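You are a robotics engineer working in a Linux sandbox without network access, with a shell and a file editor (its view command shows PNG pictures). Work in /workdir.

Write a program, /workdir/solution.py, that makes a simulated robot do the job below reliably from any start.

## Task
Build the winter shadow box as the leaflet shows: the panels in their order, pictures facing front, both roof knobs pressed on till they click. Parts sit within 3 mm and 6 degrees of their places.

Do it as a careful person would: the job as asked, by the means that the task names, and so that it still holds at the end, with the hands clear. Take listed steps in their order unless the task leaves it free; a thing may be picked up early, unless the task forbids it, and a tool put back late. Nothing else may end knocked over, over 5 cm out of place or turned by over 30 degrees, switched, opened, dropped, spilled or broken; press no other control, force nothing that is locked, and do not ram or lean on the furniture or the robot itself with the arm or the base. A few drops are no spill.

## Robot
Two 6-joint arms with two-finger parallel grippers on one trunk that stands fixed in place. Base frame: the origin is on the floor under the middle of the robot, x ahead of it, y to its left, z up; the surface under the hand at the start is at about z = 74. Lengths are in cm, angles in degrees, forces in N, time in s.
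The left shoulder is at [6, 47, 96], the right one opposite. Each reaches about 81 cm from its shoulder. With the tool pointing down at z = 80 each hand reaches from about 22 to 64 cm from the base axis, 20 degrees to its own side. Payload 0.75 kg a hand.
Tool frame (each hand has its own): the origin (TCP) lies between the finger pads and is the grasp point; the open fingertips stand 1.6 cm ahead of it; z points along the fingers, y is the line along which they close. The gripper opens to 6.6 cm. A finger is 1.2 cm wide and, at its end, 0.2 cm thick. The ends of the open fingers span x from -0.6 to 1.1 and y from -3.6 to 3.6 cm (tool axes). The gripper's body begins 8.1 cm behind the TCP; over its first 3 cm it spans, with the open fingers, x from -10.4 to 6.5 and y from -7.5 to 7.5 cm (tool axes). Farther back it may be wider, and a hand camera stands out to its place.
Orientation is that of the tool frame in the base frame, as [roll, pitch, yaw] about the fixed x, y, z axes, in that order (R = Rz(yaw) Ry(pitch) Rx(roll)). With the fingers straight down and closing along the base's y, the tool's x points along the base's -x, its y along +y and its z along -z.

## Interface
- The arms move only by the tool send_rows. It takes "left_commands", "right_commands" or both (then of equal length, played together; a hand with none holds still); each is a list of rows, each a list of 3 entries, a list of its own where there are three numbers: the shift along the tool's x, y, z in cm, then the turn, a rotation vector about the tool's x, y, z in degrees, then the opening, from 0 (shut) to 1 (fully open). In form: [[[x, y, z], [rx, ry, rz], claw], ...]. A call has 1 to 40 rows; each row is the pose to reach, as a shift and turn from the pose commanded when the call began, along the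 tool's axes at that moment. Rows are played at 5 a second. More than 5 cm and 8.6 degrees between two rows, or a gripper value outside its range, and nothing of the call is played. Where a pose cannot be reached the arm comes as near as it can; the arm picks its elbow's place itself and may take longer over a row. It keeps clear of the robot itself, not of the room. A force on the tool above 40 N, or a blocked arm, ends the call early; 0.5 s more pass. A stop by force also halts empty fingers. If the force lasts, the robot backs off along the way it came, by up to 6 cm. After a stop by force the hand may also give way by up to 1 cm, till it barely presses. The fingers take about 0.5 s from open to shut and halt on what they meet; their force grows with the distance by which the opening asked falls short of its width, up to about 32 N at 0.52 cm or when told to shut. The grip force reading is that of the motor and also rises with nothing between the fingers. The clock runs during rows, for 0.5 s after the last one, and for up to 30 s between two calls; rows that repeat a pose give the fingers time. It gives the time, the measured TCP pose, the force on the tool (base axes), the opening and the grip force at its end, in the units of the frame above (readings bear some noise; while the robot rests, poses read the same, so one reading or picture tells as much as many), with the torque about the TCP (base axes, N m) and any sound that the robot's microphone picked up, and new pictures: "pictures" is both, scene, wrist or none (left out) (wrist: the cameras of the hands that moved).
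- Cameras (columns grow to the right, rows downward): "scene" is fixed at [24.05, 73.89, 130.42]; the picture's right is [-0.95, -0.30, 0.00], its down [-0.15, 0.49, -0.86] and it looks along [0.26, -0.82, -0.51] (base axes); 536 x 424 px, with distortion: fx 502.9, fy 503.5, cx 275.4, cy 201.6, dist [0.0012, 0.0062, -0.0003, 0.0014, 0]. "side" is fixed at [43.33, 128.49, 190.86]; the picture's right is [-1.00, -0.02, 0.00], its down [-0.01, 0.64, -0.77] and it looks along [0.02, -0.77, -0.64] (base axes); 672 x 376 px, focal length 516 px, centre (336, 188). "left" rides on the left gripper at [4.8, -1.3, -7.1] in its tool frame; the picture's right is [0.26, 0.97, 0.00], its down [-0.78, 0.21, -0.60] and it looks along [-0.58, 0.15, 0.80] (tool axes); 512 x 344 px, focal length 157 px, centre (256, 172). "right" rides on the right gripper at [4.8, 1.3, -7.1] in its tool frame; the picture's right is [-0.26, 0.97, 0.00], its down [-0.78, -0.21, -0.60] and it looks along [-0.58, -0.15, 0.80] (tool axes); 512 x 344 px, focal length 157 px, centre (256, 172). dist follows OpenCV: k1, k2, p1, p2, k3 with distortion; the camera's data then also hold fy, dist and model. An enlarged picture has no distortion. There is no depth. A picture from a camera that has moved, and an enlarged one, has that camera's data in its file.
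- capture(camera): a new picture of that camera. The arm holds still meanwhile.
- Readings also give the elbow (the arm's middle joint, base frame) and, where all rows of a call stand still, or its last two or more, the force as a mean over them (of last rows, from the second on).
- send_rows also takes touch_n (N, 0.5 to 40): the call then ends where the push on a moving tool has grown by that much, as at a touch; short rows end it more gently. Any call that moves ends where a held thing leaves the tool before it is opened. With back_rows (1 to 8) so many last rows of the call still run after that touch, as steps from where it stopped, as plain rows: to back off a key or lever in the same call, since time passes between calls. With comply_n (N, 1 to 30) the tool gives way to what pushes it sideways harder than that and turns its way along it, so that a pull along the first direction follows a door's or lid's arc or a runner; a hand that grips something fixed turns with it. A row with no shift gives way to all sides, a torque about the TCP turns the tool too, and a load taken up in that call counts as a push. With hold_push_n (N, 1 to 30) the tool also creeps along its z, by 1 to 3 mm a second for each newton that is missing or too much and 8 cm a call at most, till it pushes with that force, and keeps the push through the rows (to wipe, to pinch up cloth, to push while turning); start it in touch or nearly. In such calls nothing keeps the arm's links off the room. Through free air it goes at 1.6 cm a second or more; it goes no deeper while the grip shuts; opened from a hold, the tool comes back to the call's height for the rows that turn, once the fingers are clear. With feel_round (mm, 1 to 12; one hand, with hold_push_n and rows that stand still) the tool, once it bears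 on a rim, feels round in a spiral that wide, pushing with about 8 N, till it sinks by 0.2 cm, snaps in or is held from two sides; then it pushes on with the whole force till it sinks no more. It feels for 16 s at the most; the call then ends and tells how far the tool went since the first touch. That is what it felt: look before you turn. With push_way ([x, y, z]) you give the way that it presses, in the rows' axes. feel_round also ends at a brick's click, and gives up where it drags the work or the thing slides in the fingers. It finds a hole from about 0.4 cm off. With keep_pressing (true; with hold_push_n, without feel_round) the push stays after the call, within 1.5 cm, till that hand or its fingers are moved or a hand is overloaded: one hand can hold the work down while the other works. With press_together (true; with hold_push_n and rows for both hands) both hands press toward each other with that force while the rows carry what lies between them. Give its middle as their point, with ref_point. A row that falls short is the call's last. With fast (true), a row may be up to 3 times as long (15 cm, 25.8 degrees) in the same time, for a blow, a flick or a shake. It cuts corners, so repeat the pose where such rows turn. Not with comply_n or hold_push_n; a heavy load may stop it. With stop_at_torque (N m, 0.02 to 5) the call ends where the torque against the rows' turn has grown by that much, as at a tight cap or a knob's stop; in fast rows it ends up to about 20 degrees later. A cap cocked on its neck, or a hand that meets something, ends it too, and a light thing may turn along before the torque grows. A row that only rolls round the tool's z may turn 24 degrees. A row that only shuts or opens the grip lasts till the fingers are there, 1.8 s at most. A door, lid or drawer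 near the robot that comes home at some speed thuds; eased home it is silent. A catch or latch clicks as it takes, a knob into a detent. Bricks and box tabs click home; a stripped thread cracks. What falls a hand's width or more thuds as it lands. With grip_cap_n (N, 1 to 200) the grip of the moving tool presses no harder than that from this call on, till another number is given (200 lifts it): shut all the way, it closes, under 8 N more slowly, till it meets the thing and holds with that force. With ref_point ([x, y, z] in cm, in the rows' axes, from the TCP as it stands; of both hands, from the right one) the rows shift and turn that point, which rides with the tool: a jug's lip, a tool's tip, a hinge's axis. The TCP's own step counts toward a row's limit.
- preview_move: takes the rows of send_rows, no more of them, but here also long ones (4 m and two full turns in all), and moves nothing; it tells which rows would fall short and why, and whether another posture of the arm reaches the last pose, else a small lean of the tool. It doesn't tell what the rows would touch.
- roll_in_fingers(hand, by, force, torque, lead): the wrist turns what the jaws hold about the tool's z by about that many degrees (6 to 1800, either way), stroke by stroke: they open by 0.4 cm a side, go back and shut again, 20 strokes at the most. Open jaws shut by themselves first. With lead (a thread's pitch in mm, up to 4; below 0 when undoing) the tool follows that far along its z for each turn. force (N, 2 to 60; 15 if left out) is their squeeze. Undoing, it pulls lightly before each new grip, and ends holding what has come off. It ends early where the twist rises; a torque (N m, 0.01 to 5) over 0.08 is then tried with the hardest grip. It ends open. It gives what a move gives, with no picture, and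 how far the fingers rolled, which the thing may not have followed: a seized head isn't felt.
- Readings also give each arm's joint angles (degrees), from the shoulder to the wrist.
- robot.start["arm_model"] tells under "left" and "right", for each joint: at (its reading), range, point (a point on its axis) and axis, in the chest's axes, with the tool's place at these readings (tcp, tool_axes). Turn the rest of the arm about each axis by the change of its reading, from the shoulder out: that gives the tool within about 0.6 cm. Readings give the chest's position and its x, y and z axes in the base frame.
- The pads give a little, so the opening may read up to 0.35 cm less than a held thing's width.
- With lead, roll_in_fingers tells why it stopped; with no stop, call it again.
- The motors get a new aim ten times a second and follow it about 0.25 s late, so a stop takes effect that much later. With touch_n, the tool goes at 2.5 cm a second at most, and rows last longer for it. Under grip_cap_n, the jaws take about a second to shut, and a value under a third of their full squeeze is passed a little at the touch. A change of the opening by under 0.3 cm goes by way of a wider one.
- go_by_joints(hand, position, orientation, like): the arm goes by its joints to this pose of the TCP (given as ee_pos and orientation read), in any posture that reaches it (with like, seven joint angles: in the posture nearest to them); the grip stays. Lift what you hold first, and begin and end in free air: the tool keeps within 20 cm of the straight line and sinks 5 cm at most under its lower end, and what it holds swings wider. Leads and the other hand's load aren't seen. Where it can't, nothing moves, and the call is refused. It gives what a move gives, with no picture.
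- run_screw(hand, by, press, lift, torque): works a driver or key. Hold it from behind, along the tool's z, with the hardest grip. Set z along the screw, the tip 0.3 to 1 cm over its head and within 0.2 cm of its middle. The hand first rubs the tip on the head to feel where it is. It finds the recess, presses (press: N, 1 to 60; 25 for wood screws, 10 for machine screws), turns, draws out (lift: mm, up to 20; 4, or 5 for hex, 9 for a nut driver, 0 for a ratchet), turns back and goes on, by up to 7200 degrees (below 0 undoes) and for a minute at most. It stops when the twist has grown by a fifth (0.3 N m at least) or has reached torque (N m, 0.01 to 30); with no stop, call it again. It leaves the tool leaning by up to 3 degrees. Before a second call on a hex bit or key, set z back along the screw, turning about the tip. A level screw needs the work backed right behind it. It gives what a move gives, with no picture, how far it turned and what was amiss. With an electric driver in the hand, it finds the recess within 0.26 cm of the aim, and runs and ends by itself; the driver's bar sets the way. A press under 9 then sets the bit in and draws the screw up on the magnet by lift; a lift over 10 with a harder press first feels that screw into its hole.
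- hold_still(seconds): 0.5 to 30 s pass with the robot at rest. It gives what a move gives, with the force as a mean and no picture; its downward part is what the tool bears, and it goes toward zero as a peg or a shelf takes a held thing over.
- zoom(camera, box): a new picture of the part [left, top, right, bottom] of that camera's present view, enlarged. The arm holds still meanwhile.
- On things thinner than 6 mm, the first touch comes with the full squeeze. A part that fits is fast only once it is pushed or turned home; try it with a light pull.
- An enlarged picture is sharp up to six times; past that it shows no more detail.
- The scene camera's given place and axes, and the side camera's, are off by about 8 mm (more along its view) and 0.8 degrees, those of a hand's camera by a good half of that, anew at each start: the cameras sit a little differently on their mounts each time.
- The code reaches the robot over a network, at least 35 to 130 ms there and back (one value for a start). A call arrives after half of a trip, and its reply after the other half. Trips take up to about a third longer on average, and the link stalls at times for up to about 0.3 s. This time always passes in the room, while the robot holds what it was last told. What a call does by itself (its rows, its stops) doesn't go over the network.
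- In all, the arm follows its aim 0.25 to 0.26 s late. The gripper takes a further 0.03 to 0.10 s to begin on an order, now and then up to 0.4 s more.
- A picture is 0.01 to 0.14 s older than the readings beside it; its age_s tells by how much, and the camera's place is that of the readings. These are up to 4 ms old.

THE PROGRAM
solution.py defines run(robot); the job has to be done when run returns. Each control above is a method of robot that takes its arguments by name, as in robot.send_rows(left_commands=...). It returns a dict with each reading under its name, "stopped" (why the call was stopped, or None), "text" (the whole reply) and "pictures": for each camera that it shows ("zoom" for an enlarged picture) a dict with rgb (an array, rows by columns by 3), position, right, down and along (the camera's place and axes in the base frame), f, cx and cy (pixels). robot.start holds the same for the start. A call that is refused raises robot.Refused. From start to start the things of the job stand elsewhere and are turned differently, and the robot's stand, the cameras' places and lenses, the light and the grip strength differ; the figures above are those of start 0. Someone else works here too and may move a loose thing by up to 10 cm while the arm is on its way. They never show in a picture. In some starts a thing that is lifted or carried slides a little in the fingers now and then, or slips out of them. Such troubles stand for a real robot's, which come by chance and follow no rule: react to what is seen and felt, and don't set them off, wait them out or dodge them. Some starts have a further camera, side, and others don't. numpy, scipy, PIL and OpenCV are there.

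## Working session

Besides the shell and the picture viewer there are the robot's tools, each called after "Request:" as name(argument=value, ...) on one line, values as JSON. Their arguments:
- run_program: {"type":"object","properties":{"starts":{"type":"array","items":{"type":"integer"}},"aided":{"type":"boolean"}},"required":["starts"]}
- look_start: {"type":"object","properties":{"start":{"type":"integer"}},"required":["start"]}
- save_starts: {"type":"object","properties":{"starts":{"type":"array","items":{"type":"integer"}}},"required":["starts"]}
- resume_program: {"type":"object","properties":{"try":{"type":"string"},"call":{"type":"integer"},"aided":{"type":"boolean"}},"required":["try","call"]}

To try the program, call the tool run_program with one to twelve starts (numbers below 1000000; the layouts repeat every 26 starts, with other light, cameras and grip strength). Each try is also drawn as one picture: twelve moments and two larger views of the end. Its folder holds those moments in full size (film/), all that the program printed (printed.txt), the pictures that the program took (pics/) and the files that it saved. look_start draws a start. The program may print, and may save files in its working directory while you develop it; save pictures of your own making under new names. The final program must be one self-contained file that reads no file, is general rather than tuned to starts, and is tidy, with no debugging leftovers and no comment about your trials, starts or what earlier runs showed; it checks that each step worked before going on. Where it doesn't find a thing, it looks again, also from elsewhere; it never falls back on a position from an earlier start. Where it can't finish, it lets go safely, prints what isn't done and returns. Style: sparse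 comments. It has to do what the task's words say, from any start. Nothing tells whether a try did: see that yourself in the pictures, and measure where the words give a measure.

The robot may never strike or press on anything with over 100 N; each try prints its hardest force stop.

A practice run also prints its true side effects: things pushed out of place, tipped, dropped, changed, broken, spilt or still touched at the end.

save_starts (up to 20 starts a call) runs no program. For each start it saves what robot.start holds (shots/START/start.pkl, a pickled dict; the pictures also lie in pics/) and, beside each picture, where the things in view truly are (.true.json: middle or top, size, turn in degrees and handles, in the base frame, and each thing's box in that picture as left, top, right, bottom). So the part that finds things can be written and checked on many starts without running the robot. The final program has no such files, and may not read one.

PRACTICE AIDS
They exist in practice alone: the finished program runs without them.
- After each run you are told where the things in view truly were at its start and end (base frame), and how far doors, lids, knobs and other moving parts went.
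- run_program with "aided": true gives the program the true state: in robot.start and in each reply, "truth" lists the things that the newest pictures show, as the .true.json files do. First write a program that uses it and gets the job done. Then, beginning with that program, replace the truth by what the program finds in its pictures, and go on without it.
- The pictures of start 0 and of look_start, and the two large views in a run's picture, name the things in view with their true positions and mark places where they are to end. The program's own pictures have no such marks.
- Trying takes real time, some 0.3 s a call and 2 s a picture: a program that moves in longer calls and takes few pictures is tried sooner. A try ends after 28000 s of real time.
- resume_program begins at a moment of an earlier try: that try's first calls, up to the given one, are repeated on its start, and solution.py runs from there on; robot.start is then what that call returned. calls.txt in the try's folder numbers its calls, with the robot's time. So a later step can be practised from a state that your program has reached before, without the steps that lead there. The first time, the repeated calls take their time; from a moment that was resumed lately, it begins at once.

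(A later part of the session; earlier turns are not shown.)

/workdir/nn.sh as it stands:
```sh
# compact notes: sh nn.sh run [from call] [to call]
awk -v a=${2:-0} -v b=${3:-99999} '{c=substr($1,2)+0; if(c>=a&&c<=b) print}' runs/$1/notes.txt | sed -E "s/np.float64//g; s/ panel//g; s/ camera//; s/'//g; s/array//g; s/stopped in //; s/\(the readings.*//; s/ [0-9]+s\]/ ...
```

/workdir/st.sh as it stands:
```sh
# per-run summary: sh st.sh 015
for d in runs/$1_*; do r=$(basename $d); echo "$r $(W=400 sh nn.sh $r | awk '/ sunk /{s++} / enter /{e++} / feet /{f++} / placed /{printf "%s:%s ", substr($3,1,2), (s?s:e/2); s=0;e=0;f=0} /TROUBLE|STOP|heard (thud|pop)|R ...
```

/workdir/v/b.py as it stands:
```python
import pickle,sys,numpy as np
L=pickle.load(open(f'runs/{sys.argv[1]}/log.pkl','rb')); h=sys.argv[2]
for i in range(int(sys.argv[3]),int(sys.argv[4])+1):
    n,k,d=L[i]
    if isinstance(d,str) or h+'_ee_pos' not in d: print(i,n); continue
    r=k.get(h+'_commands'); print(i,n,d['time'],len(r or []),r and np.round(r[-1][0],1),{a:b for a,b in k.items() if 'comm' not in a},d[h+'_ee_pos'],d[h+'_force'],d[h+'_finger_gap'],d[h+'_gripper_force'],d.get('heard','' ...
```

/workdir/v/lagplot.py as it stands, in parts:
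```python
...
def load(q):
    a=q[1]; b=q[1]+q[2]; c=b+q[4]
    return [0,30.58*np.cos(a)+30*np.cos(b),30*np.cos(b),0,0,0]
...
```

Request:
run_program(starts=[63,67,73,81,83,86,89,93,94,97,101,102], aided=true)

```text
start 63: the program ran to its end; ended at 1065 s after 539 calls; force stops 5, the hardest at 40 N; side effects: none; picture: runs/016_start63/film.png
truly, at the start (base frame, cm): grooved frame middle [61.9, -7.2, 81.3], turned -84.0 degrees; arch panel middle [59.7, 10.2, 79.6], turned -90.0 degrees; snowman panel middle [66.3, -24.2, 79.6], turned -90.0 degrees; fir panel middle [45.5, 10.2, 79.6], turned -90.0 degrees; cottage panel middle [52.5, -24.2, 79.6], turned -90.0 degrees; tower panel middle [66.5, 10.2, 79.6], turned -90.0 degrees; mountain panel middle [59.5, -24.2, 79.6], turned -90.0 degrees; sky panel middle [52.3, 10.2, 79.6], turned -90.0 degrees; roof board middle [68.7, -45.4, 75.7], turned 85.0 degrees; battery tea light middle [41.2, -4.5, 76.4], turned -89.0 degrees; battery tea light middle [30.0, 4.7, 75.8], turned -38.0 degrees; roof knob middle [44.9, -27.1, 75.6], turned 86.0 degrees; roof knob middle [45.0, -34.0, 75.6], turned 90.0 degrees; slotted kit board middle [55.5, -7.0, 75.1], turned -90.0 degrees
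truly, at the end (base frame, cm): grooved frame middle [29.0, 0.6, 80.7], turned -90.0 degrees; arch panel middle [21.0, 0.8, 80.8], turned -91.0 degrees; snowman panel middle [22.8, 0.6, 80.8], turned -90.0 degrees; fir panel middle [24.6, 0.6, 80.8], turned -90.0 degrees; cottage panel middle [26.4, 0.6, 80.8], turned -90.0 degrees; tower panel middle [28.3, 0.7, 80.8], turned -90.0 degrees; mountain panel middle [30.0, 0.6, 80.8], turned -90.0 degrees; sky panel middle [31.9, 0.6, 80.8], turned -90.0 degrees; roof board middle [26.5, 0.7, 87.0], turned 89.0 degrees; battery tea light middle [35.6, 4.7, 77.6], turned 15.0 degrees; battery tea light middle [35.5, -3.5, 77.6], turned -144.0 degrees; roof knob middle [26.5, 7.8, 87.4], turned -21.0 degrees; roof knob middle [26.4, -6.4, 87.4], turned -31.0 degrees
The shadow box is built.
cpu 135 wall 1511

start 67: the program ran to its end; ended at 849 s after 362 calls; force stops 0; side effects: none; picture: runs/016_start67/film.png
truly, at the start (base frame, cm): grooved frame middle [44.0, -11.1, 81.1], turned -81.0 degrees; arch panel middle [64.7, 10.2, 79.6], turned -90.0 degrees; snowman panel middle [71.3, -24.2, 79.6], turned -90.0 degrees; fir panel middle [50.5, 10.2, 79.6], turned -90.0 degrees; cottage panel middle [57.5, -24.2, 79.6], turned -90.0 degrees; tower panel middle [71.5, 10.2, 79.6], turned -90.0 degrees; mountain panel middle [64.5, -24.2, 79.6], turned -90.0 degrees; sky panel middle [57.3, 10.2, 79.6], turned -90.0 degrees; roof board middle [58.3, -44.8, 75.7], turned 16.0 degrees; battery tea light middle [51.9, 20.6, 76.4], turned 19.0 degrees; battery tea light middle [63.2, 37.2, 75.8], turned -76.0 degrees; roof knob middle [50.4, -27.8, 75.6], turned -107.0 degrees; roof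 knob middle [49.9, -32.4, 75.6], turned 135.0 degrees; slotted kit board middle [60.5, -7.0, 75.1], turned -90.0 degrees
truly, at the end (base frame, cm): grooved frame middle [31.2, 0.2, 80.7], turned -90.0 degrees; arch panel middle [64.8, 10.2, 79.6], turned -90.0 degrees; snowman panel middle [71.3, -24.2, 79.6], turned -90.0 degrees; fir panel middle [50.5, 10.2, 79.6], turned -90.0 degrees; cottage panel middle [57.5, -24.2, 79.6], turned -90.0 degrees; tower panel middle [71.5, 10.2, 79.6], turned -90.0 degrees; mountain panel middle [64.5, -24.2, 79.6], turned -90.0 degrees; sky panel middle [57.3, 10.2, 79.6], turned -90.0 degrees; roof board middle [58.3, -44.8, 75.7], turned 16.0 degrees; battery tea light middle [37.8, 4.3, 77.6], turned -57.0 degrees; battery tea light middle [33.7, 3.4, 77.1], turned -173.0 degrees; roof knob middle [50.4, -27.8, 75.6], turned -107.0 degrees; roof knob middle [49.9, -32.4, 75.6], turned 135.0 degrees
Stopped: the tea light is not to be found. Not done: tea light 2, the frame's place, sky panel, mountain panel, tower panel, cottage panel, fir panel, snowman panel, arch panel, roof, knob 1, knob 2.
cpu 176 wall 1117

start 73: the program ran to its end; ended at 976 s after 521 calls; force stops 3, the hardest at 40 N; side effects: none; picture: runs/016_start73/film.png
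truly, at the start (base frame, cm): grooved frame middle [57.1, -2.0, 81.3], turned -90.0 degrees; arch panel middle [59.7, 15.2, 79.6], turned -90.0 degrees; snowman panel middle [66.3, -19.2, 79.6], turned -90.0 degrees; fir panel middle [45.5, 15.2, 79.6], turned -90.0 degrees; cottage panel middle [52.5, -19.2, 79.6], turned -90.0 degrees; tower panel middle [66.5, 15.2, 79.6], turned -90.0 degrees; mountain panel middle [59.5, -19.2, 79.6], turned -90.0 degrees; sky panel middle [52.3, 15.2, 79.6], turned -90.0 degrees; roof board middle [58.6, -38.2, 75.7], turned -103.0 degrees; battery tea light middle [35.5, -2.9, 75.8], turned 141.0 degrees; battery tea light middle [34.7, 5.3, 75.8], turned 14.0 degrees; roof knob middle [45.0, -21.0, 75.6], turned 90.0 degrees; roof knob middle [45.0, -29.0, 75.6], turned 90.0 degrees; folded blue t-shirt middle [59.7, 75.0, 77.1], turned -89.0 degrees; folded blue t-shirt middle [60.7, 75.4, 75.0], turned -91.0 degrees
truly, at the end (base frame, cm): grooved frame middle [29.9, -2.0, 80.7], turned -86.0 degrees; arch panel middle [21.9, -2.7, 80.8], turned -86.0 degrees; snowman panel middle [23.7, -2.5, 80.8], turned -86.0 degrees; fir panel middle [25.5, -2.4, 80.8], turned -86.0 degrees; cottage panel middle [27.3, -2.2, 80.8], turned -86.0 degrees; tower panel middle [29.0, -2.1, 80.8], turned -86.0 degrees; mountain panel middle [30.9, -2.0, 80.8], turned -86.0 degrees; sky panel middle [32.7, -1.9, 80.8], turned -86.0 degrees; roof board middle [27.3, -2.2, 87.0], turned -86.0 degrees; battery tea light middle [36.1, 2.5, 77.6], turned -113.0 degrees; battery tea light middle [36.6, -5.4, 77.6], turned -88.0 degrees; roof knob middle [27.8, -9.3, 87.4], turned -26.0 degrees; roof knob middle [26.8, 4.9, 87.4], turned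 -11.0 degrees
The shadow box is built.
cpu 142 wall 1444

start 81: the program ran to its end; ended at 1741 s after 759 calls; force stops 1, the hardest at 42 N; side effects: none; picture: runs/016_start81/film.png
truly, at the start (base frame, cm): grooved frame middle [56.8, -1.3, 81.3], turned -91.0 degrees; arch panel middle [59.7, 15.9, 79.6], turned -91.0 degrees; snowman panel middle [65.8, -18.6, 79.6], turned -91.0 degrees; fir panel middle [45.5, 16.1, 79.6], turned -91.0 degrees; cottage panel middle [52.0, -18.4, 79.6], turned -91.0 degrees; tower panel middle [66.5, 15.8, 79.6], turned -91.0 degrees; mountain panel middle [59.0, -18.5, 79.6], turned -91.0 degrees; sky panel middle [52.3, 16.0, 79.6], turned -91.0 degrees; roof board middle [61.9, -40.1, 75.7], turned -120.0 degrees; battery tea light middle [41.2, 35.5, 76.4], turned -139.0 degrees; battery tea light middle [53.1, 34.5, 76.4], turned -172.0 degrees; roof knob middle [44.5, -20.1, 75.6], turned 89.0 degrees; roof knob middle [43.4, -29.8, 75.6], turned 133.0 degrees; slotted kit board middle [55.2, -1.2, 75.1], turned -91.0 degrees
truly, at the end (base frame, cm): grooved frame middle [29.5, 0.1, 80.7], turned -89.0 degrees; arch panel middle [21.5, 0.1, 80.8], turned -89.0 degrees; snowman panel middle [23.3, 0.0, 80.8], turned -89.0 degrees; fir panel middle [25.1, 0.0, 80.8], turned -89.0 degrees; cottage panel middle [26.9, 0.0, 80.8], turned -89.0 degrees; tower panel middle [28.7, 0.0, 80.8], turned -89.0 degrees; mountain panel middle [30.5, 0.1, 80.8], turned -89.0 degrees; sky panel middle [32.2, 0.1, 80.8], turned -89.0 degrees; roof board middle [27.0, 0.0, 87.0], turned -89.0 degrees; battery tea light middle [36.0, -3.7, 77.6], turned 85.0 degrees; battery tea light middle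 [35.8, 4.2, 77.6], turned 173.0 degrees; roof knob middle [27.0, -7.0, 87.4], turned -30.0 degrees; roof knob middle [26.8, 7.2, 87.4], turned 29.0 degrees
Stopped: the frame is not to be found. Not done: knob 2.
cpu 475 wall 2412

start 83: the program ran to its end; ended at 595 s after 317 calls; force stops 7, the hardest at 40 N; side effects: none; picture: runs/016_start83/film.png
truly, at the start (base frame, cm): grooved frame middle [49.8, -15.0, 81.3], turned 89.0 degrees; arch panel middle [59.8, 1.8, 79.6], turned -91.0 degrees; snowman panel middle [65.9, -32.7, 79.6], turned -91.0 degrees; fir panel middle [45.5, 2.0, 79.6], turned -91.0 degrees; cottage panel middle [52.1, -32.5, 79.6], turned -91.0 degrees; tower panel middle [66.5, 1.7, 79.6], turned -91.0 degrees; mountain panel middle [59.1, -32.6, 79.6], turned -91.0 degrees; sky panel middle [52.4, 1.9, 79.6], turned -91.0 degrees; roof board middle [55.9, -56.1, 75.6], turned 139.0 degrees; battery tea light middle [40.8, 17.8, 76.4], turned -60.0 degrees; battery tea light middle [68.6, -8.4, 76.4], turned 16.0 degrees; roof knob middle [45.8, -35.7, 75.6], turned -2.0 degrees; roof knob middle [43.7, -43.0, 75.6], turned 57.0 degrees; slotted kit board middle [55.3, -15.4, 75.1], turned -91.0 degrees
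truly, at the end (base frame, cm): grooved frame middle [28.9, -0.4, 80.7], turned -89.0 degrees; arch panel middle [59.2, 2.3, 79.6], turned -90.0 degrees; snowman panel middle [65.7, -32.1, 79.6], turned -90.0 degrees; fir panel middle [44.8, 2.2, 79.6], turned -90.0 degrees; cottage panel middle [52.0, -32.2, 79.6], turned -90.0 degrees; tower panel middle [36.1, 21.5, 74.5], turned -117.0 degrees; mountain panel middle [29.9, -0.3, 80.8], turned -89.0 degrees; sky panel middle [31.8, -0.3, 80.8], turned -89.0 degrees; roof board middle [56.1, -55.8, 75.6], turned 139.0 degrees; battery tea light middle [35.4, 3.7, 77.6], turned 105.0 degrees; battery tea light middle [35.5, -4.2, 77.6], turned -89.0 degrees; roof knob middle [45.7, -35.5, 75.6], turned -2.0 degrees; roof knob middle [43.7, -42.8, 75.6], turned 58.0 degrees; slotted kit board middle [54.9, -14.9, 75.1], turned -90.0 degrees
Stopped: the left arm cannot reach. Not done: tower panel, cottage panel, fir panel, snowman panel, arch panel, roof, knob 1, knob 2.
cpu 92 wall 923

start 86: the program ran to its end; ended at 929 s after 472 calls; force stops 0; side effects: none; picture: runs/016_start86/film.png
truly, at the start (base frame, cm): grooved frame middle [38.4, -6.5, 81.1], turned 47.0 degrees; arch panel middle [59.7, 15.2, 79.6], turned -90.0 degrees; snowman panel middle [66.3, -19.2, 79.6], turned -90.0 degrees; fir panel middle [45.5, 15.2, 79.6], turned -90.0 degrees; cottage panel middle [52.5, -19.2, 79.6], turned -90.0 degrees; tower panel middle [66.5, 15.2, 79.6], turned -90.0 degrees; mountain panel middle [59.5, -19.2, 79.6], turned -90.0 degrees; sky panel middle [52.3, 15.2, 79.6], turned -90.0 degrees; roof board middle [66.4, -42.3, 75.7], turned -64.0 degrees; battery tea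 light middle [44.5, 26.7, 76.4], turned -169.0 degrees; battery tea light middle [66.2, 30.5, 76.4], turned -175.0 degrees; roof knob middle [45.0, -21.0, 75.6], turned 90.0 degrees; roof knob middle [45.0, -29.0, 75.6], turned 90.0 degrees; folded blue t-shirt middle [59.7, 75.0, 77.1], turned -89.0 degrees; slotted kit board middle [55.5, -2.0, 75.1], turned -90.0 degrees; folded blue t-shirt middle [60.7, 75.4, 75.0], turned -91.0 degrees
truly, at the end (base frame, cm): grooved frame middle [30.1, 0.0, 80.7], turned -91.0 degrees; arch panel middle [22.2, 0.2, 80.8], turned -91.0 degrees; snowman panel middle [23.9, 0.1, 80.8], turned -91.0 degrees; fir panel middle [25.8, 0.0, 80.8], turned -91.0 degrees; cottage panel middle [27.5, 0.1, 80.8], turned -91.0 degrees; tower panel middle [29.4, 0.1, 80.8], turned -91.0 degrees; mountain panel middle [31.2, 0.1, 80.8], turned -91.0 degrees; sky panel middle [33.0, -0.1, 80.8], turned -91.0 degrees; roof board middle [27.6, 0.0, 87.0], turned 89.0 degrees; battery tea light middle [36.7, 3.8, 77.6], turned 114.0 degrees; battery tea light middle [36.5, -4.1, 77.6], turned 80.0 degrees; roof knob middle [27.7, 7.2, 87.4], turned -15.0 degrees; roof knob middle [27.4, -7.0, 87.4], turned -31.0 degrees
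The shadow box is built.
cpu 146 wall 1400

start 89: the program ran to its end; ended at 1114 s after 577 calls; force stops 9, the hardest at 40 N; side effects: none; picture: runs/016_start89/film.png
truly, at the start (base frame, cm): grooved frame middle [61.9, -7.2, 81.3], turned -84.0 degrees; arch panel middle [59.7, 10.2, 79.6], turned -90.0 degrees; snowman panel middle [66.3, -24.2, 79.6], turned -90.0 degrees; fir panel middle [45.5, 10.2, 79.6], turned -90.0 degrees; cottage panel middle [52.5, -24.2, 79.6], turned -90.0 degrees; tower panel middle [66.5, 10.2, 79.6], turned -90.0 degrees; mountain panel middle [59.5, -24.2, 79.6], turned -90.0 degrees; sky panel middle [52.3, 10.2, 79.6], turned -90.0 degrees; roof board middle [68.7, -45.4, 75.7], turned 85.0 degrees; battery tea light middle [41.2, -4.5, 76.4], turned -89.0 degrees; battery tea light middle [30.0, 4.7, 75.8], turned -38.0 degrees; roof knob middle [44.9, -27.1, 75.6], turned 86.0 degrees; roof knob middle [45.0, -34.0, 75.6], turned 90.0 degrees; slotted kit board middle [55.5, -7.0, 75.1], turned -90.0 degrees
truly, at the end (base frame, cm): grooved frame middle [30.8, 1.3, 80.7], turned -90.0 degrees; arch panel middle [22.8, 1.3, 80.8], turned -90.0 degrees; snowman panel middle [24.6, 1.3, 80.8], turned -90.0 degrees; fir panel middle [26.5, 1.2, 80.8], turned -90.0 degrees; cottage panel middle [28.2, 1.4, 80.8], turned -90.0 degrees; tower panel middle [30.0, 1.3, 80.8], turned -90.0 degrees; mountain panel middle [31.9, 1.2, 80.8], turned -90.0 degrees; sky panel middle [33.6, 1.2, 80.8], turned -90.0 degrees; roof board middle [28.3, 1.3, 87.0], turned 90.0 degrees; battery tea light middle [37.3, 5.3, 77.6], turned 75.0 degrees; battery tea light middle [37.4, -2.6, 77.6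], turned -144.0 degrees; roof knob middle [28.2, 8.4, 87.4], turned -27.0 degrees; roof knob middle [28.2, -5.8, 87.4], turned -30.0 degrees
The shadow box is built.
cpu 153 wall 1645

start 93: the program ran to its end; ended at 868 s after 456 calls; force stops 0; side effects: none; picture: runs/016_start93/film.png
truly, at the start (base frame, cm): grooved frame middle [44.0, -11.1, 81.1], turned -81.0 degrees; arch panel middle [64.7, 10.2, 79.6], turned -90.0 degrees; snowman panel middle [71.3, -24.2, 79.6], turned -90.0 degrees; fir panel middle [50.5, 10.2, 79.6], turned -90.0 degrees; cottage panel middle [57.5, -24.2, 79.6], turned -90.0 degrees; tower panel middle [71.5, 10.2, 79.6], turned -90.0 degrees; mountain panel middle [64.5, -24.2, 79.6], turned -90.0 degrees; sky panel middle [57.3, 10.2, 79.6], turned -90.0 degrees; roof board middle [58.3, -44.8, 75.7], turned 16.0 degrees; battery tea light middle [51.9, 20.6, 76.4], turned 19.0 degrees; battery tea light middle [63.2, 37.2, 75.8], turned -76.0 degrees; roof knob middle [50.4, -27.8, 75.6], turned -107.0 degrees; roof knob middle [49.9, -32.4, 75.6], turned 135.0 degrees; slotted kit board middle [60.5, -7.0, 75.1], turned -90.0 degrees
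truly, at the end (base frame, cm): grooved frame middle [31.2, -0.4, 80.7], turned -90.0 degrees; arch panel middle [23.2, -0.4, 80.8], turned -91.0 degrees; snowman panel middle [25.0, -0.3, 80.8], turned -90.0 degrees; fir panel middle [26.8, -0.4, 80.8], turned -90.0 degrees; cottage panel middle [28.6, -0.3, 80.8], turned -90.0 degrees; tower panel middle [30.3, -0.4, 80.8], turned -90.0 degrees; mountain panel middle [32.2, -0.4, 80.8], turned -90.0 degrees; sky panel middle [34.0, -0.4, 80.8], turned -90.0 degrees; roof board middle [28.6, -0.3, 87.0], turned 89.0 degrees; battery tea light middle [37.6, 3.6, 77.6], turned -56.0 degrees; battery tea light middle [37.6, -4.5, 77.6], turned -137.0 degrees; roof knob middle [28.5, -7.4, 87.4], turned 133.0 degrees; roof knob middle [28.6, 6.8, 87.4], turned 31.0 degrees
The shadow box is built.
cpu 114 wall 1280

start 94: the program ran to its end; ended at 878 s after 456 calls; force stops 1, the hardest at 40 N; side effects: none; picture: runs/016_start94/film.png
truly, at the start (base frame, cm): grooved frame middle [45.3, -11.4, 81.1], turned 99.0 degrees; arch panel middle [64.7, 10.2, 79.6], turned -90.0 degrees; snowman panel middle [71.3, -24.2, 79.6], turned -90.0 degrees; fir panel middle [50.5, 10.2, 79.6], turned -90.0 degrees; cottage panel middle [57.5, -24.2, 79.6], turned -90.0 degrees; tower panel middle [71.5, 10.2, 79.6], turned -90.0 degrees; mountain panel middle [64.5, -24.2, 79.6], turned -90.0 degrees; sky panel middle [57.3, 10.2, 79.6], turned -90.0 degrees; roof board middle [64.8, -44.8, 75.7], turned -80.0 degrees; battery tea light middle [55.2, 34.0, 75.8], turned 120.0 degrees; battery tea light middle [47.9, 32.7, 76.2], turned -122.0 degrees; roof knob middle [50.0, -26.0,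 75.6], turned 90.0 degrees; roof knob middle [50.0, -34.0, 75.6], turned 90.0 degrees; slotted kit board middle [60.5, -7.0, 75.1], turned -90.0 degrees
truly, at the end (base frame, cm): grooved frame middle [31.4, -0.5, 80.7], turned -89.0 degrees; arch panel middle [23.3, -0.5, 80.8], turned -89.0 degrees; snowman panel middle [25.1, -0.6, 80.8], turned -89.0 degrees; fir panel middle [26.9, -0.6, 80.8], turned -89.0 degrees; cottage panel middle [28.7, -0.5, 80.8], turned -89.0 degrees; tower panel middle [30.5, -0.6, 80.8], turned -89.0 degrees; mountain panel middle [32.4, -0.5, 80.8], turned -89.0 degrees; sky panel middle [34.2, -0.5, 80.8], turned -89.0 degrees; roof board middle [28.8, -0.6, 87.0], turned 91.0 degrees; battery tea light middle [37.9, -4.3, 77.6], turned 146.0 degrees; battery tea light middle [37.7, 3.6, 77.6], turned 128.0 degrees; roof knob middle [28.9, -7.6, 87.4], turned -29.0 degrees; roof knob middle [28.6, 6.6, 87.4], turned -63.0 degrees
The shadow box is built.
cpu 122 wall 1311

start 97: the program ran to its end; ended at 904 s after 466 calls; force stops 0; side effects: none; picture: runs/016_start97/film.png
truly, at the start (base frame, cm): grooved frame middle [38.8, -4.6, 81.1], turned -71.0 degrees; arch panel middle [59.7, 15.2, 79.6], turned -90.0 degrees; snowman panel middle [66.3, -19.2, 79.6], turned -90.0 degrees; fir panel middle [45.5, 15.2, 79.6], turned -90.0 degrees; cottage panel middle [52.5, -19.2, 79.6], turned -90.0 degrees; tower panel middle [66.5, 15.2, 79.6], turned -90.0 degrees; mountain panel middle [59.5, -19.2, 79.6], turned -90.0 degrees; sky panel middle [52.3, 15.2, 79.6], turned -90.0 degrees; roof board middle [70.3, -37.3, 75.7], turned -3.0 degrees; battery tea light middle [39.2, 13.4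, 76.2], turned -145.0 degrees; battery tea light middle [37.6, 26.6, 75.8], turned 57.0 degrees; roof knob middle [44.2, -20.0, 75.6], turned 39.0 degrees; roof knob middle [45.0, -29.0, 75.6], turned 90.0 degrees; slotted kit board middle [55.5, -2.0, 75.1], turned -90.0 degrees
truly, at the end (base frame, cm): grooved frame middle [30.0, 0.4, 80.7], turned -90.0 degrees; arch panel middle [22.0, 0.4, 80.8], turned -90.0 degrees; snowman panel middle [23.8, 0.3, 80.8], turned -90.0 degrees; fir panel middle [25.7, 0.3, 80.8], turned -90.0 degrees; cottage panel middle [27.5, 0.3, 80.8], turned -90.0 degrees; tower panel middle [29.2, 0.3, 80.8], turned -90.0 degrees; mountain panel middle [31.0, 0.4, 80.8], turned -90.0 degrees; sky panel middle [32.8, 0.3, 80.8], turned -90.0 degrees; roof board middle [27.5, 0.3, 87.0], turned 90.0 degrees; battery tea light middle [36.5, -3.7, 77.6], turned 108.0 degrees; battery tea light middle [36.5, 4.2, 77.6], turned 42.0 degrees; roof knob middle [27.4, -6.7, 87.4], turned -83.0 degrees; roof knob middle [27.5, 7.5, 87.4], turned -38.0 degrees
The shadow box is built.
cpu 147 wall 1362

start 101: the program ran to its end; ended at 984 s after 512 calls; force stops 0; side effects: none; picture: runs/016_start101/film.png
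truly, at the start (base frame, cm): grooved frame middle [39.2, -6.7, 81.1], turned 94.0 degrees; arch panel middle [64.0, 12.8, 79.6], turned -89.0 degrees; snowman panel middle [71.3, -21.5, 79.6], turned -89.0 degrees; fir panel middle [49.8, 12.5, 79.6], turned -89.0 degrees; cottage panel middle [57.5, -21.8, 79.6], turned -89.0 degrees; tower panel middle [70.8, 12.9, 79.6], turned -89.0 degrees; mountain panel middle [64.5, -21.6, 79.6], turned -89.0 degrees; sky panel middle [56.6, 12.6, 79.6], turned -89.0 degrees; roof board middle [57.2, -43.5, 75.7], turned 159.0 degrees; battery tea light middle [52.0, 30.5, 76.4], turned 4.0 degrees; battery tea light middle [71.9, 29.5, 76.4], turned -24.0 degrees; roof knob middle [51.0, -22.5, 75.6], turned 178.0 degrees; roof knob middle [50.2, -31.7, 75.6], turned 91.0 degrees; folded blue t-shirt middle [64.7, 70.0, 77.1], turned -89.0 degrees; folded blue t-shirt middle [65.7, 70.4, 75.0], turned -91.0 degrees
truly, at the end (base frame, cm): grooved frame middle [31.0, -0.1, 80.7], turned -91.0 degrees; arch panel middle [23.0, 0.0, 80.8], turned -91.0 degrees; snowman panel middle [24.8, 0.0, 80.8], turned -91.0 degrees; fir panel middle [26.6, 0.1, 80.8], turned -91.0 degrees; cottage panel middle [28.4, 0.1, 80.8], turned -91.0 degrees; tower panel middle [30.2, 0.0, 80.8], turned -91.0 degrees; mountain panel middle [32.0, 0.0, 80.8], turned -91.0 degrees; sky panel middle [33.9, 0.0, 80.8], turned -91.0 degrees; roof board middle [28.4, -0.1, 87.0], turned -91.0 degrees; battery tea light middle [37.5, 3.9, 77.6], turned -10.0 degrees; battery tea light middle [37.5, -4.1, 77.6], turned -106.0 degrees; roof knob middle [28.3, -7.1, 87.4], turned 58.0 degrees; roof knob middle [28.5, 7.1, 87.4], turned -14.0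 degrees
The shadow box is built.
cpu 161 wall 1478

start 102: the program ran to its end; ended at 392 s after 171 calls; force stops 0; side effects: none; picture: runs/016_start102/film.png
truly, at the start (base frame, cm): grooved frame middle [37.7, -7.5, 81.1], turned -14.0 degrees; arch panel middle [59.8, 11.2, 79.6], turned -90.0 degrees; snowman panel middle [66.4, -23.2, 79.6], turned -90.0 degrees; fir panel middle [45.5, 11.2, 79.6], turned -90.0 degrees; cottage panel middle [52.6, -23.2, 79.6], turned -90.0 degrees; tower panel middle [66.5, 11.2, 79.6], turned -90.0 degrees; mountain panel middle [59.6, -23.2, 79.6], turned -90.0 degrees; sky panel middle [52.3, 11.2, 79.6], turned -90.0 degrees; roof board middle [62.6, -47.6, 75.6], turned -171.0 degrees; battery tea light middle [39.2, 15.6, 76.2], turned 109.0 degrees; battery tea light middle [58.3, 32.0, 76.4], turned 149.0 degrees; roof knob middle [45.1, -25.0, 75.6], turned 90.0 degrees; roof knob middle [45.1, -33.0, 75.6], turned 90.0 degrees; slotted kit board middle [55.6, -6.0, 75.1], turned -90.0 degrees
truly, at the end (base frame, cm): grooved frame middle [30.2, 0.6, 80.7], turned -90.0 degrees; arch panel middle [65.0, 11.5, 79.6], turned -93.0 degrees; snowman panel middle [69.9, -23.2, 79.6], turned -93.0 degrees; fir panel middle [50.9, 12.2, 79.6], turned -93.0 degrees; cottage panel middle [56.2, -22.5, 79.6], turned -93.0 degrees; tower panel middle [71.9, 11.2, 79.6], turned -93.0 degrees; mountain panel middle [63.2, -22.8, 79.6], turned -93.0 degrees; sky panel middle [57.8, 11.9, 79.6], turned -93.0 degrees; roof board middle [63.9, -48.1, 75.5], turned -177.0 degrees; battery tea light middle [36.8, 4.6, 77.6], turned 65.0 degrees; battery tea light middle [36.7, -3.3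, 77.6], turned 43.0 degrees; roof knob middle [48.4, -23.9, 75.6], turned 87.0 degrees; roof knob middle [48.0, -31.9, 75.6], turned 87.0 degrees
Stopped: the sky panel is not where it was. Not done: sky panel, mountain panel, tower panel, cottage panel, fir panel, snowman panel, arch panel, roof, knob 1, knob 2.
cpu 114 wall 661
```

```bash
cd /workdir && sh st.sh 016 | sed 's/STOP row [0-9]* \([a-z]*\) hand : the force on [a-z ]*/F\1/g'; grep -h STOP runs/016_start{63,89,83}/notes.txt | cut -c1-200 | head -8
```

```text
016_start101 te:3 [139 TROUBLE the tea light is not where it was] te:1 sk:1 mo:1 to:1 co:1 fi:1 sn:1 ar:1 ro:1 kn:1 kn:1 
016_start102 te:1 [112 TROUBLE the tea light is not where it was] te:1 [158 TROUBLE the sky is not where it was] [161 TROUBLE the sky is not where it was] [164 TROUBLE the sky is not where it was] [167 TROUBLE the sky is not where it was] [170 TROUBLE the sky is not where it was] 
016_start63 [82 Fright] [83 Fright] [84 Fright] [85 Fright] [86 Fright] te:1 te:1 sk:1 mo:1 to:1 co:1 fi:1 sn:1 ar:1 [417 TROUBLE the fingers do not get round the roo] ro:1 kn:1 kn:1 
016_start67 te:1 [96 STOP row 27 left hand : the held thing left t] [96 TROUBLE the tea light has slipped from the fi] [165 TROUBLE the tea light is not to be found] [230 TROUBLE the tea light is not to be found] [295 TROUBLE the tea light is not to be found] [360 TROUBLE the tea light is not to be found] 
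016_start73 [80 Fright] [81 Fright] [82 Fright] te:1 te:1 sk:1 mo:1 to:1 co:1 fi:1 sn:1 ar:1 ro:1 kn:1 [490 TROUBLE the knob is not to be seen at the fr] [492 SOUND heard pop] kn:2 
016_start81 te:1 te:1 sk:1 mo:1 to:1 co:1 fi:1 sn:1 ar:1 ro:1 kn:1 [407 TROUBLE the knob is not where it was] [446 Fright] [446 SOUND heard pop] kn:1 [469 TROUBLE the knob is not to be seen at the fr] [541 TROUBLE the frame is not to be found] [613 TROUBLE the frame is not to be found] [685 TROUBLE the frame is not to be found] 
016_start83 [50 Fright] te:1 te:1 sk:1 mo:1 [284 Fleft] [285 Fleft] [286 Fleft] [287 Fleft] [287 TROUBLE the tower does not come up] [288 Fleft] [289 Fleft] [289 TROUBLE the left arm was stopped: row 4 left] [299 TROUBLE the left arm cannot reach] [303 TROUBLE the left arm cannot reach] [306 TROUBLE the left arm cannot reach] 
016_start86 te:1 te:1 sk:1 mo:1 to:1 co:1 fi:1 sn:1 ar:1 ro:1 kn:1 kn:1 
016_start89 [82 Fright] [83 Fright] [84 Fright] [85 Fright] [86 Fright] [87 Fright] [88 Fright] [89 Fright] [90 Fright] te:1 te:1 sk:1 mo:1 to:1 co:1 fi:1 sn:1 ar:1 [419 TROUBLE the fingers do not get round the roo] ro:3 kn:1 kn:1 
016_start93 te:1 te:1 sk:1 mo:1 to:1 co:1 fi:1 sn:1 ar:1 ro:1 kn:1 kn:1 
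016_start94 [55 TROUBLE the tea light is not where it was] te:0 te:1 sk:1 mo:1 [196 Fleft] to:1 co:1 fi:1 sn:1 ar:1 ro:1 kn:1 kn:1 
016_start97 te:1 te:1 sk:1 mo:1 to:1 co:1 fi:1 sn:1 ar:1 ro:1 kn:1 kn:1 
[82 196s] STOP stopped in row 3 (right hand): the force on the tool passed its limit at 40 N (the readings are from after the stop); the commanded pose is now the me
[83 197s] STOP stopped in row 4 (right hand): the force on the tool passed its limit at 40 N (the readings are from after the stop); the commanded pose is now the me
[84 199s] STOP stopped in row 4 (right hand): the force on the tool passed its limit at 40 N (the readings are from after the stop); the commanded pose is now the me
[85 200s] STOP stopped in row 4 (right hand): the force on the tool passed its limit at 40 N (the readings are from after the stop); the commanded pose is now the me
[86 203s] STOP stopped in row 9 (right hand): the force on the tool passed its limit at 40 N (the readings are from after the stop); the commanded pose is now the me
[82 192s] STOP stopped in row 2 (right hand): the force on the tool passed its limit at 40 N (the readings are from after the stop); the commanded pose is now the me
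[83 193s] STOP stopped in row 4 (right hand): the force on the tool passed its limit at 40 N (the readings are from after the stop); the commanded pose is now the me
[84 194s] STOP stopped in row 4 (right hand): the force on the tool passed its limit at 40 N (the readings are from after the stop); the commanded pose is now the me
```

```bash
cd /workdir && W=170 sh nn.sh 016_start67 95 175 | grep -v "cand\|fit " | head -70
```

```text
 95 rise 2.3 -.04 -.04 2.38 .3 -.6 -8. 3.52
 96 STOP row 27 left hand : the held thing left the tool; the commanded pose is now the measured one
 96 TROUBLE the tea light has slipped from the fingers
 100 look left {frame .82} MISSED tea light 
 103 look right {board .93 frame .67 fir .57 tea light .56} 
 106 look right {board .9 frame .75 sky .81 fir .64 arch .77 tea light .44 knob .84} 
 109 look left {board .9 frame .83 sky .87 fir .75 tea light .65 knob .92} 
 112 look right {board .93 frame .7 roof .92 cottage .87 fir .65 tea light .65} 
 114 look left {board .95 frame .86 sky .82 cottage .91 fir .65 arch .91 tea light .82} 
 117 look right {board .95 frame .74 tea light .56} 
 120 look left {board .95 frame .83 fir .73 tea light .82} 
 123 look right {board .87 frame .71 roof .95 knob .8} 
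 125 look right {board .87 roof .86 sky .89 mountain .54 cottage .86 fir .79 snowman .74 arch .78 knob .87} 
 127 look right {board .93 frame .77 roof .92} 
 129 look right {board .88 frame .43 roof .81 sky .68 mountain .64 tower .88 cottage .9 fir .63 snowman .67 arch .8 knob .86} 
 131 look left {board .95 frame .87 sky .79 tower .9 fir .58 arch .94} 
 133 look left {board .92 frame .9 roof .62 sky .82 mountain .78 tower .87 cottage .85 fir .62 snowman .8 arch .89 tea light .71 knob .92} 
 135 look left {board .94 frame .73 fir .74} 
 137 look left {board .95 frame .82 tea light .93} 
 140 look right {board .83 sky .71 mountain .7 tower .89 cottage .85 fir .75 snowman .79 arch .8} 
 142 look right {board .8 roof .96 mountain .42 cottage .92 snowman .56 knob .83} 
 145 look left {board .8 sky .74 mountain .95 tower .94 cottage .93 fir .85 snowman .79 arch .87} 
 147 look left {board .89 sky .84 tower .93 fir .85 arch .72} 
 149 look right {board .81 roof .84 sky .9 mountain .48 tower .91 cottage .91 snowman .77 arch .81 knob .88} 
 151 look left {board .94 sky .85 tower .96 fir .91 arch .93} 
 154 look right {board .93 frame .71 fir .52 tea light .68 knob .86} 
 157 look right {board .9 frame .7 sky .84 fir .63 arch .85 tea light .46 knob .86} 
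 160 look left {board .89 frame .84 sky .81 fir .9 tea light .76 knob .92} 
 163 look right {board .92 frame .69 roof .9 cottage .86 fir .65 tea light .7} 
 165 look left {board .95 frame .85 sky .79 cottage .85 fir .55 arch .92 tea light .86} 
 165 TROUBLE the tea light is not to be found
 168 look right {board .93 frame .67 fir .6 tea light .65} 
 171 look right {board .9 frame .73 sky .85 fir .63 arch .84 tea light .51 knob .87} 
 174 look left {board .89 frame .84 sky .81 fir .79 tea light .82 knob .91} 
```

```bash
cd /workdir && W=200 sh nn.sh 016_start83 270 310 | grep -v "cand\|fit " | head -50; python3 v/b.py 016_start83 left 280 292
```

```text
 272 look left {board .94 frame .9 sky .65 mountain .76 tea light .79} 
 273 look right {board .93 frame .8 sky .66 mountain .87 fir .81 tea light .75} 
 273 placed mountain -.01 -.01 .02 -.08 -.13 -.02 | 28.8 -.5 80.9 -89 T 29.9 -.3 80.8 -89.0 0 | 27.8 -.6 80.8 -89 T 28.9 -.4 80.7 -89.0 0 
 273 CHECKPOINT
 273 choose tower left 11.7 -6.74 -.45 8.67 .72 .38 -.57 28 -24. -17. 37. -59. 35. -101. 
 276 look left {board .9 tower .77 snowman .89 arch .94} 
 278 look left {board .9 roof .98 tower .82 cottage .81 snowman .78 arch .94} 
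 280 reach tower -.07 .06 0. 
 281 gap .59 -11.55 6.46 4.21 29.8
 282 rise 5.4 -.43 -.04 2.72 4.1 -2. -15.7 .53
 283 rise 5.4 -.48 -.05 3.08 6.8 -4.5 -15.9 .5
 284 STOP row 2 left hand : the force on the tool passed its limit at 40 N 
 284 rise 5.4 -.47 -.1 3.12 -5.2 2.1 .2 .48
 285 STOP row 5 left hand : the force on the tool passed its limit at 40 N 
 285 rise 5.4 -.53 -.15 3.23 -5.7 2.3 .3 .48
 286 STOP row 13 left hand : the force on the tool passed its limit at 40 N 
 286 rise 5.4 -.64 -.19 3.64 -6.7 2.9 0. .48
 287 STOP row 13 left hand : the force on the tool passed its limit at 40 N 
 287 rise 5.4 -.79 -.47 4.28 9.9 -5.5 -.2 .44
 287 TROUBLE the tower does not come up
 288 STOP row 3 left hand : the force on the tool passed its limit at 40 N 
 289 STOP row 4 left hand : the force on the tool passed its limit at 40 N 
 289 TROUBLE the left arm was stopped: row 4 left hand : the force on the tool passed its limit at 40 N 
 290 watch 40 30 25
 292 look right {frame .88 sky .61 mountain .9 tower .93 tea light .93} 
 293 look left {board .87 frame .89 roof .91 tower .89 cottage .86 snowman .78} 
 293 feet -.77 .58 4.19 -.87 .53 2.59 -5.35 .02 8.33 | 28. -.4 94.3 -90 T 28.5 -.3 94.2 -89.0 7 
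 295 align 0 -.97 .58 3.64 -1.03 .53 .92 1.12 .32 2.24 -> .26 -.1 -.05 .24 -.01 .08 .15 -.14 0. 
 296 look right {frame .87 sky .6 mountain .85 tower .91 tea light .93} 
 297 look left {board .85 frame .9 roof .58 tower .87 cottage .85 fir .71 snowman .7} 
 297 feet .5 .41 .56 .44 .42 1.79 -5.35 .02 8.38 | 27.9 -.6 92.1 -90 T 28.5 -.5 92.1 -88.0 5 
 299 align 0 .3 .41 .01 .28 .42 .13 .2 .31 .06 -> .1 -0. -0. .1 -.05 .04 .07 -.08 .02 
 299 TROUBLE the left arm cannot reach
 300 rise 1.5 -.21 -.05 1.35 -2. 1.5 -9.3 .15
 301 watch 40 30 25
 302 look right {frame .87 sky .61 mountain .89 tower .97 tea light .94} 
 303 look left {board .91 roof .58 tower .88 cottage .88 snowman .76} 
 303 feet .01 .28 4. -.03 .19 5.01 -5.32 .01 8.29 | 27.8 -.2 95.4 -90 T 28.3 -.2 95.4 -89.0 5 
 303 TROUBLE the left arm cannot reach
 304 watch 40 30 25
 305 look right {frame .89 sky .62 mountain .93 tower .94 tea light .94} 
 306 look left {board .9 roof .59 tower .89 cottage .88 snowman .72} 
 306 feet .23 .37 4.18 .18 .32 5.32 -5.34 .02 8.3 | 27.9 -.4 95.7 -90 T 28.4 -.3 95.7 -89.0 5 
 306 TROUBLE the left arm cannot reach
 308 look left {board .85 frame .8 tower .91 fir .65 tea light .73} 
280 send_rows 524.9 5 [-0.6 -0.   0.8] {} [66.47, 8.76, 83.6] [-23.5, 9.8, 6.0] 3.4 0.1  
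281 send_rows 526.2 3 [0. 0. 0.] {} [66.58, 8.79, 83.62] [-8.4, 5.0, 2.7] 0.59 29.8  
282 send_rows 529.8 15 [ 7.3 -0.4 -4.7] {} [66.11, 8.69, 86.36] [4.1, -2.0, -15.7] 0.53 30.0  
283 send_rows 532.4 10 [ 0.4 -0.3 -0.5] {} [66.05, 8.67, 86.73] [6.8, -4.5, -15.9] 0.5 30.0  
284 send_rows 533.4 11 [ 0.6  0.  -0.4] {} [66.06, 8.63, 86.77] [-5.2, 2.1, 0.2] 0.48 29.5  stopped in row 2 (left hand): the force on the tool passed its limit at 40 N (the readings are from after the stop); the commanded pose is now the measured one
285 send_rows 534.8 12 [ 6.3 -1.1 -4.2] {} [65.99, 8.57, 86.88] [-5.7, 2.3, 0.3] 0.48 30.1  stopped in row 5 (left hand): the force on the tool passed its limit at 40 N (the readings are from after the stop); the commanded pose is now the measured one
286 send_rows 538.0 14 [ 6.7 -1.3 -4.6] {} [65.87, 8.51, 87.29] [-6.7, 2.9, 0.0] 0.48 30.5  stopped in row 13 (left hand): the force on the tool passed its limit at 40 N (the readings are from after the stop); the commanded pose is now the measured one
287 send_rows 541.0 15 [ 6.9 -1.3 -5. ] {} [65.72, 8.22, 87.94] [9.9, -5.5, -0.2] 0.44 30.5  stopped in row 13 (left hand): the force on the tool passed its limit at 40 N (the readings are from after the stop); the commanded pose is now the measured one
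288 send_rows 542.3 21 [  0.8  33.8 -18.9] {} [65.02, 8.23, 87.99] [-6.8, 3.8, 1.4] 0.4 29.7  stopped in row 3 (left hand): the force on the tool passed its limit at 40 N (the readings are from after the stop); the commanded pose is now the measured one
289 send_rows 543.7 40 [  1.8  33.9 -19.3] {} [64.56, 8.04, 88.88] [-21.5, 10.9, 2.2] 0.15 30.3  stopped in row 4 (left hand): the force on the tool passed its limit at 40 N (the readings are from after the stop); the commanded pose is now the measured one
290 send_rows 548.8 22 [  0.3  33.2 -17.1] {} [28.42, 6.43, 98.47] [-8.9, 9.0, 0.6] 0.15 30.1  
291 send_rows 552.8 0 None {} [28.5, 6.37, 98.57] [-6.7, 6.8, 0.9] 0.15 30.3  
292 zoom
```

```bash
cd /workdir && W=190 sh nn.sh 016_start81 425 475 | grep -v "cand\|fit " | head -60
```

```text
 425 look left {frame .9 roof .91 knob .96} 
 426 look right {board .91 frame .9 roof .77 knob .93} 
 426 sink .13 .21 1.44 | 27.4 -7.2 88.7 -119 T 27.2 -7.1 88.8 -29.0 1 | 29.7 .1 80.7 -89 T 29.5 .1 80.7 -89.0 0 
 430 align 1 .13 .21 -.08 -> .03 .04 .06 
 431 press 0 .02 -.03 -.32 .1 .7 5.4 
 432 press .0 -.01 -.01 -.69 .1 1.4 5.1 
 433 press .0 -.01 -.03 -1.14 -1.7 -2.3 4.2 
 434 press .0 0. -.01 -1.4 .1 1.5 7.2 
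 435 sunk .07 -.03 .05 -.1 1.5 6.7 
 436 look left {frame .89 roof .91} 
 437 look right {board .9 frame .89 roof .76} 
 438 look left {frame .9 roof .93} 
 439 look right {board .93 frame .89 roof .76} 
 440 look left {frame .92 roof .92 knob .93} 
 441 look right {board .94 frame .89 roof .8 knob .48} 
 441 sink .1 -.06 .01 | 27.1 -7.2 87.3 -119 T 27.0 -7.0 87.4 -30.0 1 | 29.7 .1 80.7 -89 T 29.5 .1 80.7 -89.0 0 
 442 press 0 -.02 -0. -.17 2. 4.7 13.6 
 443 press 3.5 -.01 -0. -.42 1.9 4.2 16.5 
 444 press 3.5 -.01 -.02 -.52 1.9 3.7 17.4 
 445 press 7.0 -0. .01 -.6 -1.7 -.1 26.8 
 446 STOP row 4 right hand : the force on the tool passed its limit at 42 N 
 446 SOUND heard pop
 446 press 10.5 -.02 -.01 -.59 -3.9 -7.8 -2.8 pop
 451 look left {frame .89 roof .9 knob .95} 
 452 look right {board .93 frame .9 roof .89 knob .89} 
 452 placed knob .03 .04 .09 1.11 .31 .01 | 27.2 -7.1 87.3 -119 T 27.0 -7.1 87.4 -30.0 0 | 29.7 .1 80.7 -89 T 29.5 .1 80.7 -89.0 0 
 452 choose knob right .0 -.42 0. 4.15 0. 0. -1. 0 63. -55. 76. -2. 69. 2. 
 455 look right {board .5 frame .97 roof .73 knob .81} 
 457 look right {board .51 frame .96 roof .69 knob .8} 
 459 reach knob .05 -.03 -.01 
 460 press 0 .05 -.01 -.38 .9 2.3 5.3 
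 461 SOUND heard snap
 461 press .0 0. .06 -.56 -1.4 -3.6 6. snap
 464 look left {roof .88 knob .78} 
 465 look right {board .94 frame .9 roof .89 knob .93} 
 466 look left {roof .89 knob .79} 
 467 look right {board .94 frame .87 roof .89 knob .94} 
 468 look left {roof .93 knob .8} 
 469 look right {board .93 frame .88 roof .88 knob .96} 
 469 TROUBLE the knob is not to be seen at the frame
 472 look left {board .95 roof .88 tea light .95 knob .92} 
 475 look right {board .94 roof .78 tea light .73 knob .91} 
```

```bash
cd /workdir && python3 v/b.py 016_start81 right 430 447 | grep send; grep -n "snap\|pop" runs/016_start81/calls.txt | head; python3 - <<'E'
import pickle
L=pickle.load(open('runs/016_start81/log.pkl','rb'))
for i in (434,435,442,443,444,445,446,461): print(i,L[i][2].get('heard'), [l for l in L[i][2]['text'].split('\n') if 'hear' in l or 'sound' in l])
E
W=190 sh nn.sh 016_start73 478 515 | grep -v "cand\|fit " | cut -c1-150 | head -50
```

```text
430 send_rows 825.4 15 [ 0.4 -0.2  3.2] {} [27.28, -6.51, 90.12] [0.3, 1.7, 5.4] 1.7 23.8  
431 send_rows 826.8 4 [-0.   0.   0.3] {} [27.26, -6.52, 89.74] [0.1, 0.7, 5.4] 1.7 24.0  
432 send_rows 828.2 4 [-0.   0.1  0.4] {} [27.23, -6.5, 89.37] [0.1, 1.4, 5.1] 1.7 23.8  
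433 send_rows 829.6 4 [-0.   0.   0.4] {} [27.23, -6.52, 88.92] [-1.7, -2.3, 4.2] 1.7 23.7  
434 send_rows 831.0 4 [-0.   0.   0.4] {} [27.24, -6.49, 88.66] [0.1, 1.5, 7.2] 1.7 24.4  
435 send_rows 832.0 2 [ 0.  -0.  -0.1] {} [27.22, -6.54, 88.58] [-0.1, 1.5, 6.7] 1.7 23.9  
442 send_rows 836.7 4 [-0.   0.   0.4] {} [27.22, -6.49, 88.49] [2.0, 4.7, 13.6] 1.7 23.7  
443 send_rows 838.1 4 [ 0.3 -0.1  1. ] {} [27.23, -6.49, 88.24] [1.9, 4.2, 16.5] 1.7 24.2  
444 send_rows 839.5 4 [-0.  -0.   0.2] {} [27.23, -6.5, 88.14] [1.9, 3.7, 17.4] 1.7 23.8  
445 send_rows 840.9 4 [ 0.3 -0.   1. ] {} [27.24, -6.47, 88.06] [-1.7, -0.1, 26.8] 1.7 24.1  
446 send_rows 842.3 4 [ 0.3 -0.   1. ] {} [27.22, -6.49, 88.07] [-3.9, -7.8, -2.8] 1.7 24.1 pop stopped in row 4 (right hand): the force on the tool passed its limit at 42 N (the readings are from after the stop); the commanded pose is now the measured one
447 send_rows 843.3 2 [0.1 0.  0.7] {} [27.24, -6.46, 88.07] [1.1, 1.8, 5.8] 1.7 24.1  
434 None []
435 None []
442 None []
443 None []
444 None []
445 None []
446 pop ['heard: pop']
461 snap ['heard: snap']
 479 align 0 .04 .21 -.14 -> .02 .04 .1 
 480 press 0 .03 -.08 -.33 -.9 -.9 4.8 
 481 press .0 .05 -.01 -.63 1.6 1.6 5.3 
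 482 press .0 .02 -.02 -1.03 1.4 2.6 5. 
 483 press .0 .03 .02 -1.37 .3 1.7 6. 
 484 sunk -.02 .02 .08 1.9 2.4 6.9 
 485 look left {frame .92 roof .92} 
 486 look right {board .62 frame .91 roof .81} 
 487 look left {frame .91 roof .92} 
 488 look right {board .7 frame .9 roof .82} 
 489 look left {frame .93 roof .93 knob .87} 
 490 look right {board .77 frame .89 roof .81} 
 490 TROUBLE the knob is not to be seen at the frame
 491 rise 3.1 -.08 -.14 2.01 1.8 2.7 -14.8 1.71
 492 SOUND heard pop
 492 rise 3.1 -.02 -.05 3.64 .3 .4 -8.7 1.71
 493 watch 35 25 25
 494 look left {knob .96} MISSED roof frame 
 495 look right {board .62 knob .9} MISSED roof frame 
 496 look left {frame .89 roof .93 knob .82} 
 497 look right {board .73 frame .66 roof .96 knob .87} 
 497 sink -2.39 .19 4.28 | 27.4 -6.7 91.6 -120 T 27.8 -6.8 91.6 -27.0 7 | 29.5 -1.9 80.8 -86 T 29.9 -2.0 80.7 -86.0 0 
 499 align 0 -2.39 .19 2.76 -> .1 -.06 -.25 
 500 look left {frame .88 roof .92 knob .91} 
 501 look right {board .58 frame .9 roof .74 knob .86} 
 501 sink .19 -.01 1.25 | 27.4 -9.3 88.6 -116 T 27.8 -9.4 88.6 -24.0 2 | 29.5 -1.9 80.8 -86 T 29.9 -2.0 80.7 -86.0 0 
 506 align 1 .19 -.01 -.27 -> .02 -.01 -.04 
 507 press 0 .05 .03 -.25 1.1 2.6 5.7 
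 508 press .0 .03 -0. -.53 .9 1.5 6.5 
 509 press .0 -.02 -.01 -.81 1.2 1.9 5.7 
 510 press .0 .01 .01 -1.06 .2 1.2 6.4 
 511 press .0 -0. .02 -1.35 .1 .1 6.3 
 512 SOUND heard snap
 512 press .0 -.03 -.01 -1.49 0. .3 11.9 snap
 513 sunk .01 -.05 .02 0. -.8 7.9 
```

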